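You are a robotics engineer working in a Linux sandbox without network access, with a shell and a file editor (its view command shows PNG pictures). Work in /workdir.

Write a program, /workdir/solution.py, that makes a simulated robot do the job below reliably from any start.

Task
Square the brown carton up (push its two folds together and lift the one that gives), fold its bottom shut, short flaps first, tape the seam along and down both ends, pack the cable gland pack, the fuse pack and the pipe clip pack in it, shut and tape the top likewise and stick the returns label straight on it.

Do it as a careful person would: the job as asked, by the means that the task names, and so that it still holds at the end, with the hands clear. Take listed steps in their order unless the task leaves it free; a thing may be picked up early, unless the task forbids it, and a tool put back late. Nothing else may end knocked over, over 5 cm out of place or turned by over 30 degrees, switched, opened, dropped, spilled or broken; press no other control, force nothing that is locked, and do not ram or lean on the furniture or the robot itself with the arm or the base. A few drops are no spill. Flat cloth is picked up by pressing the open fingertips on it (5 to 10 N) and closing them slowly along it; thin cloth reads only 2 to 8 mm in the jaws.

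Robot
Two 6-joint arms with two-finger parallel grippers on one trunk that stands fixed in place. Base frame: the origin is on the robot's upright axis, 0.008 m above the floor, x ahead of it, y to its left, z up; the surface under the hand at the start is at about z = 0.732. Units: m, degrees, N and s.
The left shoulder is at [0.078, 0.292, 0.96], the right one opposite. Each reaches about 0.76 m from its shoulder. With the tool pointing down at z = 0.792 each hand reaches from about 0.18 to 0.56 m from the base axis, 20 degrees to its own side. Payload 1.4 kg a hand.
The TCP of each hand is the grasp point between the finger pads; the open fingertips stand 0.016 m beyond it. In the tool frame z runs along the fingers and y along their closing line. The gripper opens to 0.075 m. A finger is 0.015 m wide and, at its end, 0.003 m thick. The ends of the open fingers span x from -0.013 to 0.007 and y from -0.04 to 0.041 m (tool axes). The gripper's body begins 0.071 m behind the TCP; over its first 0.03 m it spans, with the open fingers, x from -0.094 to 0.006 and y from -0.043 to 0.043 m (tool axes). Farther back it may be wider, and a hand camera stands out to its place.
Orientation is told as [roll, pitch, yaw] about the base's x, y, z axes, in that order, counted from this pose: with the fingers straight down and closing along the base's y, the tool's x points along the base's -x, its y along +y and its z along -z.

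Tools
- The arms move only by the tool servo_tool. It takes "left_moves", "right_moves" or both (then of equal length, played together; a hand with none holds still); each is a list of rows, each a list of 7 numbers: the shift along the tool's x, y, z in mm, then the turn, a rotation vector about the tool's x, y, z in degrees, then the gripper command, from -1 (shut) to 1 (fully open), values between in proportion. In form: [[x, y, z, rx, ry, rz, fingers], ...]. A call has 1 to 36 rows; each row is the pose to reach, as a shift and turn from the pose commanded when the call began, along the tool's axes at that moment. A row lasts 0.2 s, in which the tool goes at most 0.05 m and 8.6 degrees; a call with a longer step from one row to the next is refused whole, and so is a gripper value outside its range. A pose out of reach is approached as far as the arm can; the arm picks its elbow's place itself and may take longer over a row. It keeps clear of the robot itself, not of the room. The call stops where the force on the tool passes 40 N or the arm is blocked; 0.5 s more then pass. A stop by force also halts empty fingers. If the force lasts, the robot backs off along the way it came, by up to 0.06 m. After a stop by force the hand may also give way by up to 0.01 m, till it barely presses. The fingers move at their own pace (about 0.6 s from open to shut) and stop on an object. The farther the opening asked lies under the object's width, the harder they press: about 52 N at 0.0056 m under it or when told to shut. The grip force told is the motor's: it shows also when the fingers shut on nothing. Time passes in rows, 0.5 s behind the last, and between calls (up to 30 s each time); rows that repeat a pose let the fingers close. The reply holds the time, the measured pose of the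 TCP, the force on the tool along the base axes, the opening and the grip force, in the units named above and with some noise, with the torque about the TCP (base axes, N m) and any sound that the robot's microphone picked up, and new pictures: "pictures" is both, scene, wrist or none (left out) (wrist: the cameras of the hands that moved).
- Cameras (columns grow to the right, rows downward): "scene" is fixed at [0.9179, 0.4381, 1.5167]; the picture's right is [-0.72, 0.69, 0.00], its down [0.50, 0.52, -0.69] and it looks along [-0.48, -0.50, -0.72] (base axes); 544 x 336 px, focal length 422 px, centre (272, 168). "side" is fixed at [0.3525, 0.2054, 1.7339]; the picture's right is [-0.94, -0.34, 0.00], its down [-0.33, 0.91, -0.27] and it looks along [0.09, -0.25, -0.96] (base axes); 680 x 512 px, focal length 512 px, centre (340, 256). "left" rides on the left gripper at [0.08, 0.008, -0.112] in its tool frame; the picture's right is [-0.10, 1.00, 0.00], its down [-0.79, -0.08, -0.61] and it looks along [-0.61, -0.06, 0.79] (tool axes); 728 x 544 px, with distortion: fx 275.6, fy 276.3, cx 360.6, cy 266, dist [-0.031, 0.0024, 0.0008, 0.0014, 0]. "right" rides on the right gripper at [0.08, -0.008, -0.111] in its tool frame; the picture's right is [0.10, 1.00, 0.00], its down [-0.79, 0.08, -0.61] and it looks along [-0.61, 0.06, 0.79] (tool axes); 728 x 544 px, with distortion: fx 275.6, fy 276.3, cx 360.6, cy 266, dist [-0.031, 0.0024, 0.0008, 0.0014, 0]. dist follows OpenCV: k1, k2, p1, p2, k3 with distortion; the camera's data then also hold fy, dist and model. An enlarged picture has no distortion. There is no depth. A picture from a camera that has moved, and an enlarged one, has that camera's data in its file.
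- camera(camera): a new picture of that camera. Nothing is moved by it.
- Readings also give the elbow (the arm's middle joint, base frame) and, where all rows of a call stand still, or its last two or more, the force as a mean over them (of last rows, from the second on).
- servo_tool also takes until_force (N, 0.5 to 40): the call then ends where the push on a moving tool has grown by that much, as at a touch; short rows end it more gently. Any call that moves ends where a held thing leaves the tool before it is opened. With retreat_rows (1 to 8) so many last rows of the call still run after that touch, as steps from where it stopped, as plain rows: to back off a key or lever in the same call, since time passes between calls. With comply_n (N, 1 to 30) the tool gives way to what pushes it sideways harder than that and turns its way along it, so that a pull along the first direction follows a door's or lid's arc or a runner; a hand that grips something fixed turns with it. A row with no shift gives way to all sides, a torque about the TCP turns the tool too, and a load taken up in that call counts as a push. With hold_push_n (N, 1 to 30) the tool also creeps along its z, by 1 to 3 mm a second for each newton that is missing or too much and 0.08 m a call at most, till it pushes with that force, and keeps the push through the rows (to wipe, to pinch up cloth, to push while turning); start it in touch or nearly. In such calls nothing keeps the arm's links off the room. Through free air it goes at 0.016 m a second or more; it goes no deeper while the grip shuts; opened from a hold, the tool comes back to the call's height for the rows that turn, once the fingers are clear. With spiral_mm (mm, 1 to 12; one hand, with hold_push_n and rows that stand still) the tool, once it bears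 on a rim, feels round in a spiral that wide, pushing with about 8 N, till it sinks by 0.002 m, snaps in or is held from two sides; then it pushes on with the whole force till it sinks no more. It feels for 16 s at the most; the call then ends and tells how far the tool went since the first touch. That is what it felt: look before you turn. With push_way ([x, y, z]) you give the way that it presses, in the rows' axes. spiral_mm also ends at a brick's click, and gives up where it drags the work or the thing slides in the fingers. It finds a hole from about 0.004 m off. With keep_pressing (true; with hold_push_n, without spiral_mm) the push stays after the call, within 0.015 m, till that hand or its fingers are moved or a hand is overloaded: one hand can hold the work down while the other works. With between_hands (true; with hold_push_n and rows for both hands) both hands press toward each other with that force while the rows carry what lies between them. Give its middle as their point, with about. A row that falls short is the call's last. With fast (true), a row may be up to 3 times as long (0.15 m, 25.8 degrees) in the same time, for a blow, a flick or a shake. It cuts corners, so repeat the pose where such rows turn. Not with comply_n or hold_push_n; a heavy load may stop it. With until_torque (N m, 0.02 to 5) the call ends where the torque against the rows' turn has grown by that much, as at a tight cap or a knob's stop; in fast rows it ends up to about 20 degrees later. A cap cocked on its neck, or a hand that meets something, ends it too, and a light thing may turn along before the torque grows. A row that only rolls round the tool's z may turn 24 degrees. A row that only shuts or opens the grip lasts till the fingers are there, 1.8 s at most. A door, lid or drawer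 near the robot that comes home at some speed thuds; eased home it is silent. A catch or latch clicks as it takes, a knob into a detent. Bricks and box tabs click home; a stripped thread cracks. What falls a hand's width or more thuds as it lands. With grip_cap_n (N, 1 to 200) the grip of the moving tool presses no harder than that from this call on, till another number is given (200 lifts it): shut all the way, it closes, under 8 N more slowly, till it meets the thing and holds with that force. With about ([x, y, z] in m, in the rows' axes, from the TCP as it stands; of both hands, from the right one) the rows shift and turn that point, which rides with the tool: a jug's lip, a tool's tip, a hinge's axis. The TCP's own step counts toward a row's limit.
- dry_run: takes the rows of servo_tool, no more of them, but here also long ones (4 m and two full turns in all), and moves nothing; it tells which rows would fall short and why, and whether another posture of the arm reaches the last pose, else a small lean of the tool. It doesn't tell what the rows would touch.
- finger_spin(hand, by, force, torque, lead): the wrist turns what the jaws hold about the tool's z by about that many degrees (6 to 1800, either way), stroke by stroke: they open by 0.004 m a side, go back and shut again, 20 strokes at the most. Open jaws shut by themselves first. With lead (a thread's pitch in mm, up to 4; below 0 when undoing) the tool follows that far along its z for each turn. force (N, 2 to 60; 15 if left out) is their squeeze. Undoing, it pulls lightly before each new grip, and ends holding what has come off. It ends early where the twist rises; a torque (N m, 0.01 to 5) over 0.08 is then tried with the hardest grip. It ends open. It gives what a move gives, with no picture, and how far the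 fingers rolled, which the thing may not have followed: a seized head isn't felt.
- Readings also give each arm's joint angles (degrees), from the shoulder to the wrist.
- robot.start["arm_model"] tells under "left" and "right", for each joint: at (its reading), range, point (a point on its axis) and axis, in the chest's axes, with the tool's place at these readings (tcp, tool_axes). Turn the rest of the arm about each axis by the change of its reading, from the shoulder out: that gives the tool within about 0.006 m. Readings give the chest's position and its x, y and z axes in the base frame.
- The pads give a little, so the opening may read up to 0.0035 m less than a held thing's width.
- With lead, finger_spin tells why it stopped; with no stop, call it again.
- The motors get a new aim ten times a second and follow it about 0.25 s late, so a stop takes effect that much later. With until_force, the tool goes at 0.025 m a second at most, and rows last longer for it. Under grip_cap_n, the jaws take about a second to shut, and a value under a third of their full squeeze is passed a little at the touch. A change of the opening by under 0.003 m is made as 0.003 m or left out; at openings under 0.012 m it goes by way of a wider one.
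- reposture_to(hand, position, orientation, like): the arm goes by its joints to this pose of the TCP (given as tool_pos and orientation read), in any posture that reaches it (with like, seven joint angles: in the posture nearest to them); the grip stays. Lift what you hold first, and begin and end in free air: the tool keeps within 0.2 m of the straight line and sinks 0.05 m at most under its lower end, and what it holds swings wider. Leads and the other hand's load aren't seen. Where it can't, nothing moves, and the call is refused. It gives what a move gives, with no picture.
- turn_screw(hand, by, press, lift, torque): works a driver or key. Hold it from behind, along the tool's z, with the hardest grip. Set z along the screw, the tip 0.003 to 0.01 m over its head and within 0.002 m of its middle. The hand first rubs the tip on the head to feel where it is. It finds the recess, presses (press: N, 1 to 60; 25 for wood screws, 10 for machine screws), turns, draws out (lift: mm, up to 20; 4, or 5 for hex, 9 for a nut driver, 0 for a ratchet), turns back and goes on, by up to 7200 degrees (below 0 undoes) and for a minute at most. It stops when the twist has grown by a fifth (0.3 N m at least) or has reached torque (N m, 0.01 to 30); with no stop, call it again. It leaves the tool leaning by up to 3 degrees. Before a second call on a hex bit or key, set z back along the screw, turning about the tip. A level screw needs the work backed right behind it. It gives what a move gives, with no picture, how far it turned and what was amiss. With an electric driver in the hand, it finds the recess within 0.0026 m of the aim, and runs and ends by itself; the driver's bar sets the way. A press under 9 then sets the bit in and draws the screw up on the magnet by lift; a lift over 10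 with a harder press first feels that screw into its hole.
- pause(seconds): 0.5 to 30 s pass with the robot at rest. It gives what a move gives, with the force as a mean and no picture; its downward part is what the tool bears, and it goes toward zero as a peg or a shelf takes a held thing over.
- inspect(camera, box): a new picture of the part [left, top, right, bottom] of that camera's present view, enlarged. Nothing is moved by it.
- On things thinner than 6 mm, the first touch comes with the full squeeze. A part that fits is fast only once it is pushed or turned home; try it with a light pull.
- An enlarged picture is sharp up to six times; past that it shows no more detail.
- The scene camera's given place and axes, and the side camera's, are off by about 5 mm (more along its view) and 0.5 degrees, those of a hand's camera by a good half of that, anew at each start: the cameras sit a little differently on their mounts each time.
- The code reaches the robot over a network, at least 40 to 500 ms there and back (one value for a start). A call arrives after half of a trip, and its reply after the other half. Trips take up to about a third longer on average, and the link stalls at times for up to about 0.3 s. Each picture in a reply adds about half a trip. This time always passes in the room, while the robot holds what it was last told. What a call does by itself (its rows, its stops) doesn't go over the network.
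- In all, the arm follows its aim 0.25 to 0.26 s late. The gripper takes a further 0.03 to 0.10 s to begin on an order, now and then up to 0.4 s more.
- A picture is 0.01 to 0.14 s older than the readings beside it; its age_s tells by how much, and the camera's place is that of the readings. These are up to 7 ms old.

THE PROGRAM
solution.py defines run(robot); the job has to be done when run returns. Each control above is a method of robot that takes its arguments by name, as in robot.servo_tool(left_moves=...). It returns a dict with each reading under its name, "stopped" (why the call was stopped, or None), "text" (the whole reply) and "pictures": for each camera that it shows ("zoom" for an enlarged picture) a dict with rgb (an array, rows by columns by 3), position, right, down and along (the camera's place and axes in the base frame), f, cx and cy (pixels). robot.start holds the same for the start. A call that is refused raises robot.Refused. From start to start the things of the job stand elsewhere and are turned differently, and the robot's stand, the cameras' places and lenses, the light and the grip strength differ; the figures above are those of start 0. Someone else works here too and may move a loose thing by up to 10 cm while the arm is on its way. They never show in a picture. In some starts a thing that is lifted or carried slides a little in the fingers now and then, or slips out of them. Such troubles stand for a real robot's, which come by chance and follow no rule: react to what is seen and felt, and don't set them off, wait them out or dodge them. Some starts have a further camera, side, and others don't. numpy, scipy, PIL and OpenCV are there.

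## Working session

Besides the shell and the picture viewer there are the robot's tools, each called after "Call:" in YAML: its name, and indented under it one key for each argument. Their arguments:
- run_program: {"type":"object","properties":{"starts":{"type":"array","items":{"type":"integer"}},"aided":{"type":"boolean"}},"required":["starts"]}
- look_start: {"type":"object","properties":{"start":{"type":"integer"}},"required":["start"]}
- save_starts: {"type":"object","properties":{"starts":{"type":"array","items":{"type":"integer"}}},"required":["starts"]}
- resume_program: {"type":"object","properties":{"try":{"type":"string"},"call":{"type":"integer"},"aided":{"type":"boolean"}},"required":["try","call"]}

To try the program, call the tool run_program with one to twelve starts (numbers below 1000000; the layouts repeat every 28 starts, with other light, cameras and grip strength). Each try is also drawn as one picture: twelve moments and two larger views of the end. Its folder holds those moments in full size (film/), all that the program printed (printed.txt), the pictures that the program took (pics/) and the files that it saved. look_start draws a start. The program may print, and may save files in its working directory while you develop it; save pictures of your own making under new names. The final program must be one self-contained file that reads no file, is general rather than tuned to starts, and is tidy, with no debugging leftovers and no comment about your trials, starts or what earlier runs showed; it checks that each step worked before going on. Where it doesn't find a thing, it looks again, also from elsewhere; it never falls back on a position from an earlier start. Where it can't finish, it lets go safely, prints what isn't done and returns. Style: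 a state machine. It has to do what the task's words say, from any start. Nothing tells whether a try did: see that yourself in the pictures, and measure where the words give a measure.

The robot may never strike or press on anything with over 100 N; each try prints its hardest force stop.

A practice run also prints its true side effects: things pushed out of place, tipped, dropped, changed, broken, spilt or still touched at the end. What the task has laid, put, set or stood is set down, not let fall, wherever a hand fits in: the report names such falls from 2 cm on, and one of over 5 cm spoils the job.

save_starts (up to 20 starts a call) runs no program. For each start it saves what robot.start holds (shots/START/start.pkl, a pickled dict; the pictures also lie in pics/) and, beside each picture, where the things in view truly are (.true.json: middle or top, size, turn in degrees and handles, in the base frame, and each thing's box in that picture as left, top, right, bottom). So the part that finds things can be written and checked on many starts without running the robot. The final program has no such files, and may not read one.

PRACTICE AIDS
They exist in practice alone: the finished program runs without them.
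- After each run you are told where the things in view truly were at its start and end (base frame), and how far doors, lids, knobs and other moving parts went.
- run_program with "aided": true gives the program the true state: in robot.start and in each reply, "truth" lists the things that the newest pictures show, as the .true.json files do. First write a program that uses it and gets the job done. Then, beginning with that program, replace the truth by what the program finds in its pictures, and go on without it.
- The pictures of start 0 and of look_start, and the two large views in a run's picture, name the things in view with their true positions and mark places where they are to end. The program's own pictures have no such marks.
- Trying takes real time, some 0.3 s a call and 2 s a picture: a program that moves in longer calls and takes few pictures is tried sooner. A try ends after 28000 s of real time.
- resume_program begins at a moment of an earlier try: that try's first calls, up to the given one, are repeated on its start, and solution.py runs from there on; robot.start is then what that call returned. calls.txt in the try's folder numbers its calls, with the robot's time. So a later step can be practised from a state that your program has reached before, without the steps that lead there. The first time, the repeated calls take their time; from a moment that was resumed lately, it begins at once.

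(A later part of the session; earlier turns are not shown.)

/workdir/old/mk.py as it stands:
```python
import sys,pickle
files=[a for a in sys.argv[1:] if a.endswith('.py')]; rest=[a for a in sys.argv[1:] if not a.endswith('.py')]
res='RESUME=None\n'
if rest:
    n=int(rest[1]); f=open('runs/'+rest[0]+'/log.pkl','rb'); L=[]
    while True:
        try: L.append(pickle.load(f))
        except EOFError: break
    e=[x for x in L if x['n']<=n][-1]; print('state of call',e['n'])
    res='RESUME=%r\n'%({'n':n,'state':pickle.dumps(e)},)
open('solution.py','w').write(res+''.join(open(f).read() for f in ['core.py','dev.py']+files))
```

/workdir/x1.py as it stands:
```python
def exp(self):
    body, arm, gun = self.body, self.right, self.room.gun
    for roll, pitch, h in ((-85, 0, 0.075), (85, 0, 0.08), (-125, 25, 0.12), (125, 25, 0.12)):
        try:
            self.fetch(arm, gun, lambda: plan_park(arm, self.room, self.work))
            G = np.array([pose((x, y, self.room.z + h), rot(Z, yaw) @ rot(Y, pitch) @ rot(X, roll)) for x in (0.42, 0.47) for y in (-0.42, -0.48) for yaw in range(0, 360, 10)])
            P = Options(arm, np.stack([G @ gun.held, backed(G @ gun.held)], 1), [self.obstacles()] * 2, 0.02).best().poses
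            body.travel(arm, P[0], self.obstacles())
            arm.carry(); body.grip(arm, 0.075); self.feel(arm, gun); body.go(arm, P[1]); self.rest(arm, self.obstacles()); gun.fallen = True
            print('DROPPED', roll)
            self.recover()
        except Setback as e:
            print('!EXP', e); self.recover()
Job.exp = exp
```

Call:
resume_program:
  try: "119_start75"
  call: 678
  aided: true

```text
start 75: the program ran to its end; ended at 1529 s after 296 calls; force stops 0; side effects: pk gun on the floor; picture: runs/123_start75/film.png
truly, at the start (base frame, m): brown carton middle [0.483, -0.108, 0.736], turned -93.0 degrees; cable gland pack middle [0.333, 0.147, 0.754], turned -81.0 degrees; brown carton inside top [0.438, -0.106, 0.813], turned -93.0 degrees; fuse pack middle [0.45, 0.123, 0.744], turned -141.0 degrees; pipe clip pack middle [0.387, 0.307, 0.753], turned -129.0 degrees; returns label middle [0.557, 0.201, 0.81], turned -91.0 degrees; brown carton left bottom flap middle [0.399, -0.069, 0.743], turned to 0.0 degrees (shut 90.0, open 0.0); brown carton front bottom flap middle [0.394, -0.104, 0.736], turned to 0.0 degrees (shut 90.0, open 0.0); brown carton back bottom flap middle [0.387, -0.254, 0.745], turned to 0.0 degrees (shut 90.0, open 0.0); brown carton left wall middle [0.484, -0.073, 0.743], turned to 2.0 degrees (shut 90.0, open 0.0); brown carton back wall middle [0.476, -0.258, 0.745], turned to 178.0 degrees (shut 90.0, open 0.0); brown carton left top flap middle [0.569, -0.077, 0.743], turned to 0.0 degrees (shut 90.0, open 0.0); brown carton front top flap middle [0.571, -0.112, 0.736], turned to 0.0 degrees (shut 90.0, open 0.0); brown carton back top flap middle [0.565, -0.262, 0.745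], turned to 0.0 degrees (shut 90.0, open 0.0); leaflet middle [0.727, -0.123, 0.867], turned -87.0 degrees
truly, at the end (base frame, m): brown carton middle [0.427, 0.056, 0.787], turned -58.0 degrees; brown carton inside top [0.362, 0.015, 0.742], turned -58.0 degrees; returns label middle [0.557, 0.201, 0.81], turned -91.0 degrees; brown carton right top flap middle [0.401, -0.05, 0.834], turned to 90.0 degrees (shut 90.0, open 0.0); brown carton right wall middle [0.422, -0.082, 0.787], turned to 87.9 degrees (shut 90.0, open 0.0); brown carton back top flap middle [0.331, -0.009, 0.837], turned to 90.3 degrees (shut 90.0, open 0.0); brown carton front top flap middle [0.394, 0.036, 0.837], turned to 90.3 degrees (shut 90.0, open 0.0); brown carton back wall middle [0.299, -0.03, 0.787], turned to 92.1 degrees (shut 90.0, open 0.0); brown carton left top flap middle [0.325, 0.076, 0.834], turned to 90.0 degrees (shut 90.0, open 0.0); brown carton left wall middle [0.304, 0.108, 0.787], turned to 87.9 degrees (shut 90.0, open 0.0); leaflet middle [0.727, -0.123, 0.867], turned -87.0 degrees; label feeder middle [0.583, 0.2, 0.772], turned -91.0 degrees
truly, parts that move: brown carton left bottom flap turns from 90 (shut) to 0 (open) degrees: 0 at the start, 0 to 0 on the way, 0 at the end; brown carton front bottom flap turns from 90 (shut) to 0 (open) degrees: 0 at the start, 0 to 0 on the way, 0 at the end; brown carton back bottom flap turns from 90 (shut) to 0 (open) degrees: 0 at the start, 0 to 90 on the way, 90 at the end; brown carton left wall turns from 90 (shut) to 0 (open) degrees: 2 at the start, 2 to 87.9 on the way, 87.9 at the end; brown carton back wall turns from 90 (shut) to 0 (open) degrees: 178 at the start, 92.1 to 178 on the way, 92.1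 at the end; brown carton left top flap turns from 90 (shut) to 0 (open) degrees: 0 at the start, 0 to 90 on the way, 90 at the end; brown carton front top flap turns from 90 (shut) to 0 (open) degrees: 0 at the start, 0 to 90.3 on the way, 90.3 at the end; brown carton back top flap turns from 90 (shut) to 0 (open) degrees: 0 at the start, 0 to 90.3 on the way, 90.3 at the end
```

```bash
cd /workdir && grep -v "^  [0-9]* \(settle\|travel\|come_away\|retrace\|release\|fetch\)\|False [12] share\| hold " runs/123_start75/log.txt | sed 's/# wall.*//' | tr -d "()'" | cut -c1-130 | head -70
```

```text
= 678 exp 0s wall 88 ftf=90 ltf=90 @480,-31,787 y-43 t90
  683 grip r 366,-597,741 e -1,0,-2 F -0,0,-0 g 22 
  687 grip r 479,-560,832 e -2,2,2 F 1,0,-1 g 75 
  688 exp r 425,-573,826 e -1,9,-10 F -2,-1,1 g 75 
DROPPED -85
~ 698 tape gun False 3 share 0.19 False 364,-577,809, -164.0 0,0,100 39
~ 700 tape gun False 3 share 0.21 False 205,-581,831, 163.0 0,0,100 41
~ 702 tape gun False 3 share 0.17 False 455,-527,981, -137.0 0,0,100 16
~ 704 tape gun False 3 share 0.23 False 461,-651,868, -142.0 0,0,100 29
~ 706 tape gun False 3 share 0.28 False 462,-227,882, -75.0 0,0,100 32
recover: the tape gun is not to be seen
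~ 715 tape gun False 3 share 0.23 False 360,-585,814, -150.0 0,0,100 31
~ 717 tape gun False 3 share 0.21 False 140,-556,896, 147.0 0,0,100 44
~ 719 tape gun False 3 share 0.11 False 461,-527,977, -136.0 0,0,100 26
~ 721 tape gun False 3 share 0.20 False 366,-727,879, -168.0 0,0,100 31
~ 723 tape gun False 3 share 0.22 False 459,-205,829, -74.0 0,0,100 28
recover: the tape gun is not to be seen
~ 732 tape gun False 3 share 0.25 False 380,-571,806, -149.0 0,0,100 29
~ 734 tape gun False 3 share 0.11 False 239,-616,818, 146.0 0,0,100 61
!STOP 735 stopped in row 8 right hand: the held thing left the tool; the commanded pose is now the measured one
!SOUND 735 [thud]
~ 737 tape gun False 3 share 0.16 False 239,-616,818, 146.0 0,0,100 61
~ 739 tape gun False 3 share 0.12 False 239,-616,818, 146.0 0,0,100 61
~ 741 tape gun False 3 share 0.12 False 239,-616,818, 146.0 0,0,100 61
recover: the tape gun is not to be seen
  749 grip r 504,-563,740 e 1,-2,1 F -0,0,-0 g 0 
  751 grip r 504,-563,741 e 1,-2,1 F -0,0,-0 g 50 
~ 755 tape gun False 3 share 0.12 False 239,-616,818, 146.0 0,0,100 61
~ 761 tape gun False 3 share 0.12 False 239,-616,818, 146.0 0,0,100 61
~ 763 tape gun False 3 share 0.12 False 239,-616,818, 146.0 0,0,100 61
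~ 765 tape gun False 3 share 0.12 False 239,-616,818, 146.0 0,0,100 61
~ 767 tape gun False 3 share 0.12 False 239,-616,818, 146.0 0,0,100 61
~ 769 tape gun False 3 share 0.12 False 239,-616,818, 146.0 0,0,100 61
!EXP the tape gun is not to be seen
~ 778 tape gun False 3 share 0.12 False 239,-616,818, 146.0 0,0,100 61
~ 780 tape gun False 3 share 0.12 False 239,-616,818, 146.0 0,0,100 61
~ 782 tape gun False 3 share 0.12 False 239,-616,818, 146.0 0,0,100 61
~ 784 tape gun False 3 share 0.12 False 239,-616,818, 146.0 0,0,100 61
~ 786 tape gun False 3 share 0.12 False 239,-616,818, 146.0 0,0,100 61
recover: the tape gun is not to be seen
~ 795 tape gun False 3 share 0.12 False 239,-616,818, 146.0 0,0,100 61
~ 797 tape gun False 3 share 0.12 False 239,-616,818, 146.0 0,0,100 61
~ 799 tape gun False 3 share 0.12 False 239,-616,818, 146.0 0,0,100 61
~ 801 tape gun False 3 share 0.12 False 239,-616,818, 146.0 0,0,100 61
~ 803 tape gun False 3 share 0.12 False 239,-616,818, 146.0 0,0,100 61
recover: the tape gun is not to be seen
~ 812 tape gun False 3 share 0.14 False 239,-616,818, 146.0 0,0,100 61
~ 814 tape gun False 3 share 0.10 False 239,-616,818, 146.0 0,0,100 61
~ 816 tape gun False 3 share 0.07 False 239,-616,818, 146.0 0,0,100 61
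~ 818 tape gun False 3 share 0.07 False 239,-616,818, 146.0 0,0,100 61
~ 820 tape gun False 3 share 0.07 False 239,-616,818, 146.0 0,0,100 61
recover: the tape gun is not to be seen
  824 grip r 504,-562,737 e 1,-1,-3 F -0,-0,-1 g 0 
  826 grip r 506,-560,738 e 3,1,-2 F -0,-1,-1 g 50 
~ 830 tape gun False 3 share 0.07 False 239,-616,818, 146.0 0,0,100 61
~ 836 tape gun False 3 share 0.07 False 239,-616,818, 146.0 0,0,100 61
~ 838 tape gun False 3 share 0.07 False 239,-616,818, 146.0 0,0,100 61
~ 840 tape gun False 3 share 0.07 False 239,-616,818, 146.0 0,0,100 61
~ 842 tape gun False 3 share 0.07 False 239,-616,818, 146.0 0,0,100 61
~ 844 tape gun False 3 share 0.07 False 239,-616,818, 146.0 0,0,100 61
!EXP the tape gun is not to be seen
~ 853 tape gun False 3 share 0.20 False 239,-616,818, 146.0 0,0,100 61
~ 855 tape gun False 3 share 0.20 False 239,-616,818, 146.0 0,0,100 61
~ 857 tape gun False 3 share 0.07 False 239,-616,818, 146.0 0,0,100 61
~ 859 tape gun False 3 share 0.07 False 239,-616,818, 146.0 0,0,100 61
~ 861 tape gun False 3 share 0.07 False 239,-616,818, 146.0 0,0,100 61
recover: the tape gun is not to be seen
~ 870 tape gun False 3 share 0.14 False 239,-616,818, 146.0 0,0,100 61
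~ 872 tape gun False 3 share 0.12 False 239,-616,818, 146.0 0,0,100 61
~ 874 tape gun False 3 share 0.06 False 239,-616,818, 146.0 0,0,100 61
```

```bash
cd /workdir && wc -l core.py plan.py see.py room.py step*.py job*.py dev.py mk.py x1.py
```

```text
   476 core.py
   148 plan.py
   260 see.py
   291 room.py
   236 step1.py
   103 step2.py
    97 step3.py
    39 step4.py
    32 step5.py
   297 job0.py
   152 job1.py
    92 job2.py
   138 job3.py
    67 job4.py
    76 job5.py
    97 job9.py
   107 dev.py
    18 mk.py
    14 x1.py
  2740 total
```

```bash
cd /workdir && cat job9.py x1.py mk.py
```

```text
# The states in their order. A setback sends the job back to the first one of its line.
STAGES = [('survey', 'measure'), ('arrange', 'square'), ('stand',), ('turn_gun',), ('fold_short_flaps',), ('fold_long_flaps',),
          ('take_gun', 'cover', 'start_tape', 'finish_tape'), ('park_gun',), ('turn_over',), ('turn',), ('take_pack', 'stow_pack'),
          ('return_gun',), ('take_label', 'lay_label', 'press_label', 'check_label')]
TASKS = ['square the carton', 'fold the bottom', 'tape the bottom', 'pack the cable gland pack', 'pack the fuse pack',
         'pack the pipe clip pack', 'fold the top', 'tape the top', 'put the tape gun back', 'stick the label on straight']
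MOST_ENTRIES, MOST_SETBACKS = 16, 4


class Job(Labelling):
    """The state machine. Each state is a method that returns the next one."""

    def run(self, state):
        entries, setbacks = Counter(), self.setbacks
        while state:
            name = state.__name__
            entries[name] += 1
            try:
                if entries[name] > MOST_ENTRIES:
                    raise Setback('this step is not getting anywhere')
                state = self.enter(state)
            except (Setback, self.body.robot.Refused) as setback:
                print('%s: %s' % (name, setback))
                setbacks[name] += 1
                go_on = self.recover() and setbacks[name] < MOST_SETBACKS
                state = go_on and getattr(self, next(stage[0] for stage in STAGES if name in stage))
        left = [task for task in TASKS if task not in self.done]
        print('Not done: %s.' % ', '.join(left) if left else 'The job is done.')

    def enter(self, state):
        return state()

    def recover(self):
        """Returns whether the hands could be brought clear."""
        for _ in range(3):
            try:
                self.come_away()
                return True
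            except (Setback, self.body.robot.Refused) as setback:
                print('recover: %s' % setback)
        return False

    def come_away(self):
        """Both hands stop pressing, put back what they hold and go to rest. What they have lost is looked for."""
        body, room = self.body, self.room
        if self.work is None:
            return
        body.move(*(arm.goal for arm in body.arms))
        held = {getattr(self, thing.holder): thing for thing in [room.gun] + room.packs if thing.held is not None}
        for arm in [arm for arm in held if arm.gap < 0.01]:
            self.feel(arm, held.pop(arm))
        self.retrace()
        for arm, thing in held.items():
            self.put(arm, thing, thing.T)
        for thing in [room.gun] + room.packs:
            if thing.fallen and not (thing in room.packs and self.carton and self.inside(thing)):
                self.set_right(thing)
            thing.fallen = False

    def set_right(self, thing):
        """Finds a thing that has fallen and brings it to lie as it did."""
        for _ in range(6):
            self.seek(thing, self.obstacles())
            if thing.T[2, 2] > 0.5:
                return
            if thing is self.room.gun:
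                self.put(self.right, thing, self.fetch(self.right, thing, lambda: plan_roll(self.right, self.room, self.work)))
            else:
                plan, arm = plan_topple(self.body.arms, self.room, thing, self.obstacles(thing))
                self.prod(arm, plan)
        raise Setback('the %s cannot be set right' % thing.name)

    def retrace(self):
        """The hands go back the way they came since they were last in free air. From there the empty ones go to rest."""
        body, busy = self.body, list(self.body.arms)
        trail, body.trail = body.trail, []
        try:
            while busy and trail:
                for arm in [arm for arm in busy if trail[-1].get(arm, 0) is None or arm.clearance(arm.q, self.obstacles()) > 0.015]:
                    if arm.order:
                        arm.carry()
                    if not arm.weight:
                        self.rest(arm, self.obstacles())
                    busy.remove(arm)
                ways = {arm.name: way for arm, way in trail.pop().items() if arm in busy}
                if ways:
                    body.move(**ways, speed=0.08)
        finally:
            body.trail = trail
            body.clear(*(arm for arm in body.arms if arm not in busy))


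def run(robot):
    job = Job(robot)
    job.run(job.survey)
def exp(self):
    body, arm, gun = self.body, self.right, self.room.gun
    for roll, pitch, h in ((-85, 0, 0.075), (85, 0, 0.08), (-125, 25, 0.12), (125, 25, 0.12)):
        try:
            self.fetch(arm, gun, lambda: plan_park(arm, self.room, self.work))
            G = np.array([pose((x, y, self.room.z + h), rot(Z, yaw) @ rot(Y, pitch) @ rot(X, roll)) for x in (0.42, 0.47) for y in (-0.42, -0.48) for yaw in range(0, 360, 10)])
            P = Options(arm, np.stack([G @ gun.held, backed(G @ gun.held)], 1), [self.obstacles()] * 2, 0.02).best().poses
            body.travel(arm, P[0], self.obstacles())
            arm.carry(); body.grip(arm, 0.075); self.feel(arm, gun); body.go(arm, P[1]); self.rest(arm, self.obstacles()); gun.fallen = True
            print('DROPPED', roll)
            self.recover()
        except Setback as e:
            print('!EXP', e); self.recover()
Job.exp = exp
"""mk.py [until=state,..] [try state[#k]] [as=state] [extra.py ..] | final"""
import sys,pickle,glob,re
def source():
    s=''.join(open(f).read() for f in ['core.py','plan.py','see.py','room.py']+sorted(glob.glob('step?.py'))+sorted(glob.glob('job?.py')))
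    return s.replace('STEPS',re.findall(r'^class (\w+)',s.split('class Job(')[0],re.M)[-1])
def records(run):
    f=open('runs/'+run+'/log.pkl','rb')
    while True:
        try: yield pickle.load(f)
        except EOFError: return
if __name__=='__main__':
    A=sys.argv[1:]
    if A==['final']: open('solution.py','w').write(source()); sys.exit()
    kw=dict(a.split('=') for a in A if '=' in a); rest=[a for a in A if '=' not in a and not a.endswith('.py')]; res=None
    if rest:
        ns=[int(l.split()[1]) for l in open('runs/%s/log.txt'%rest[0]) if l.startswith('= ') and l.split()[2]==rest[1].split('#')[0]]
        n=ns[int((rest[1]+'#0').split('#')[1])]; res={'n':n,'state':[b for k,m,b in records(rest[0]) if k=='state' and m==n and rest[1].split('#')[0].encode() in b][0],'as':kw.get('as')}; print('resume',rest[0],n)
    open('solution.py','w').write(source()+'\nRESUME=%r\nUNTIL=%r\n'%(res,kw.get('until','').split(','))+''.join(open(f).read() for f in ['dev.py']+[a for a in A if a.endswith('.py')]))
```

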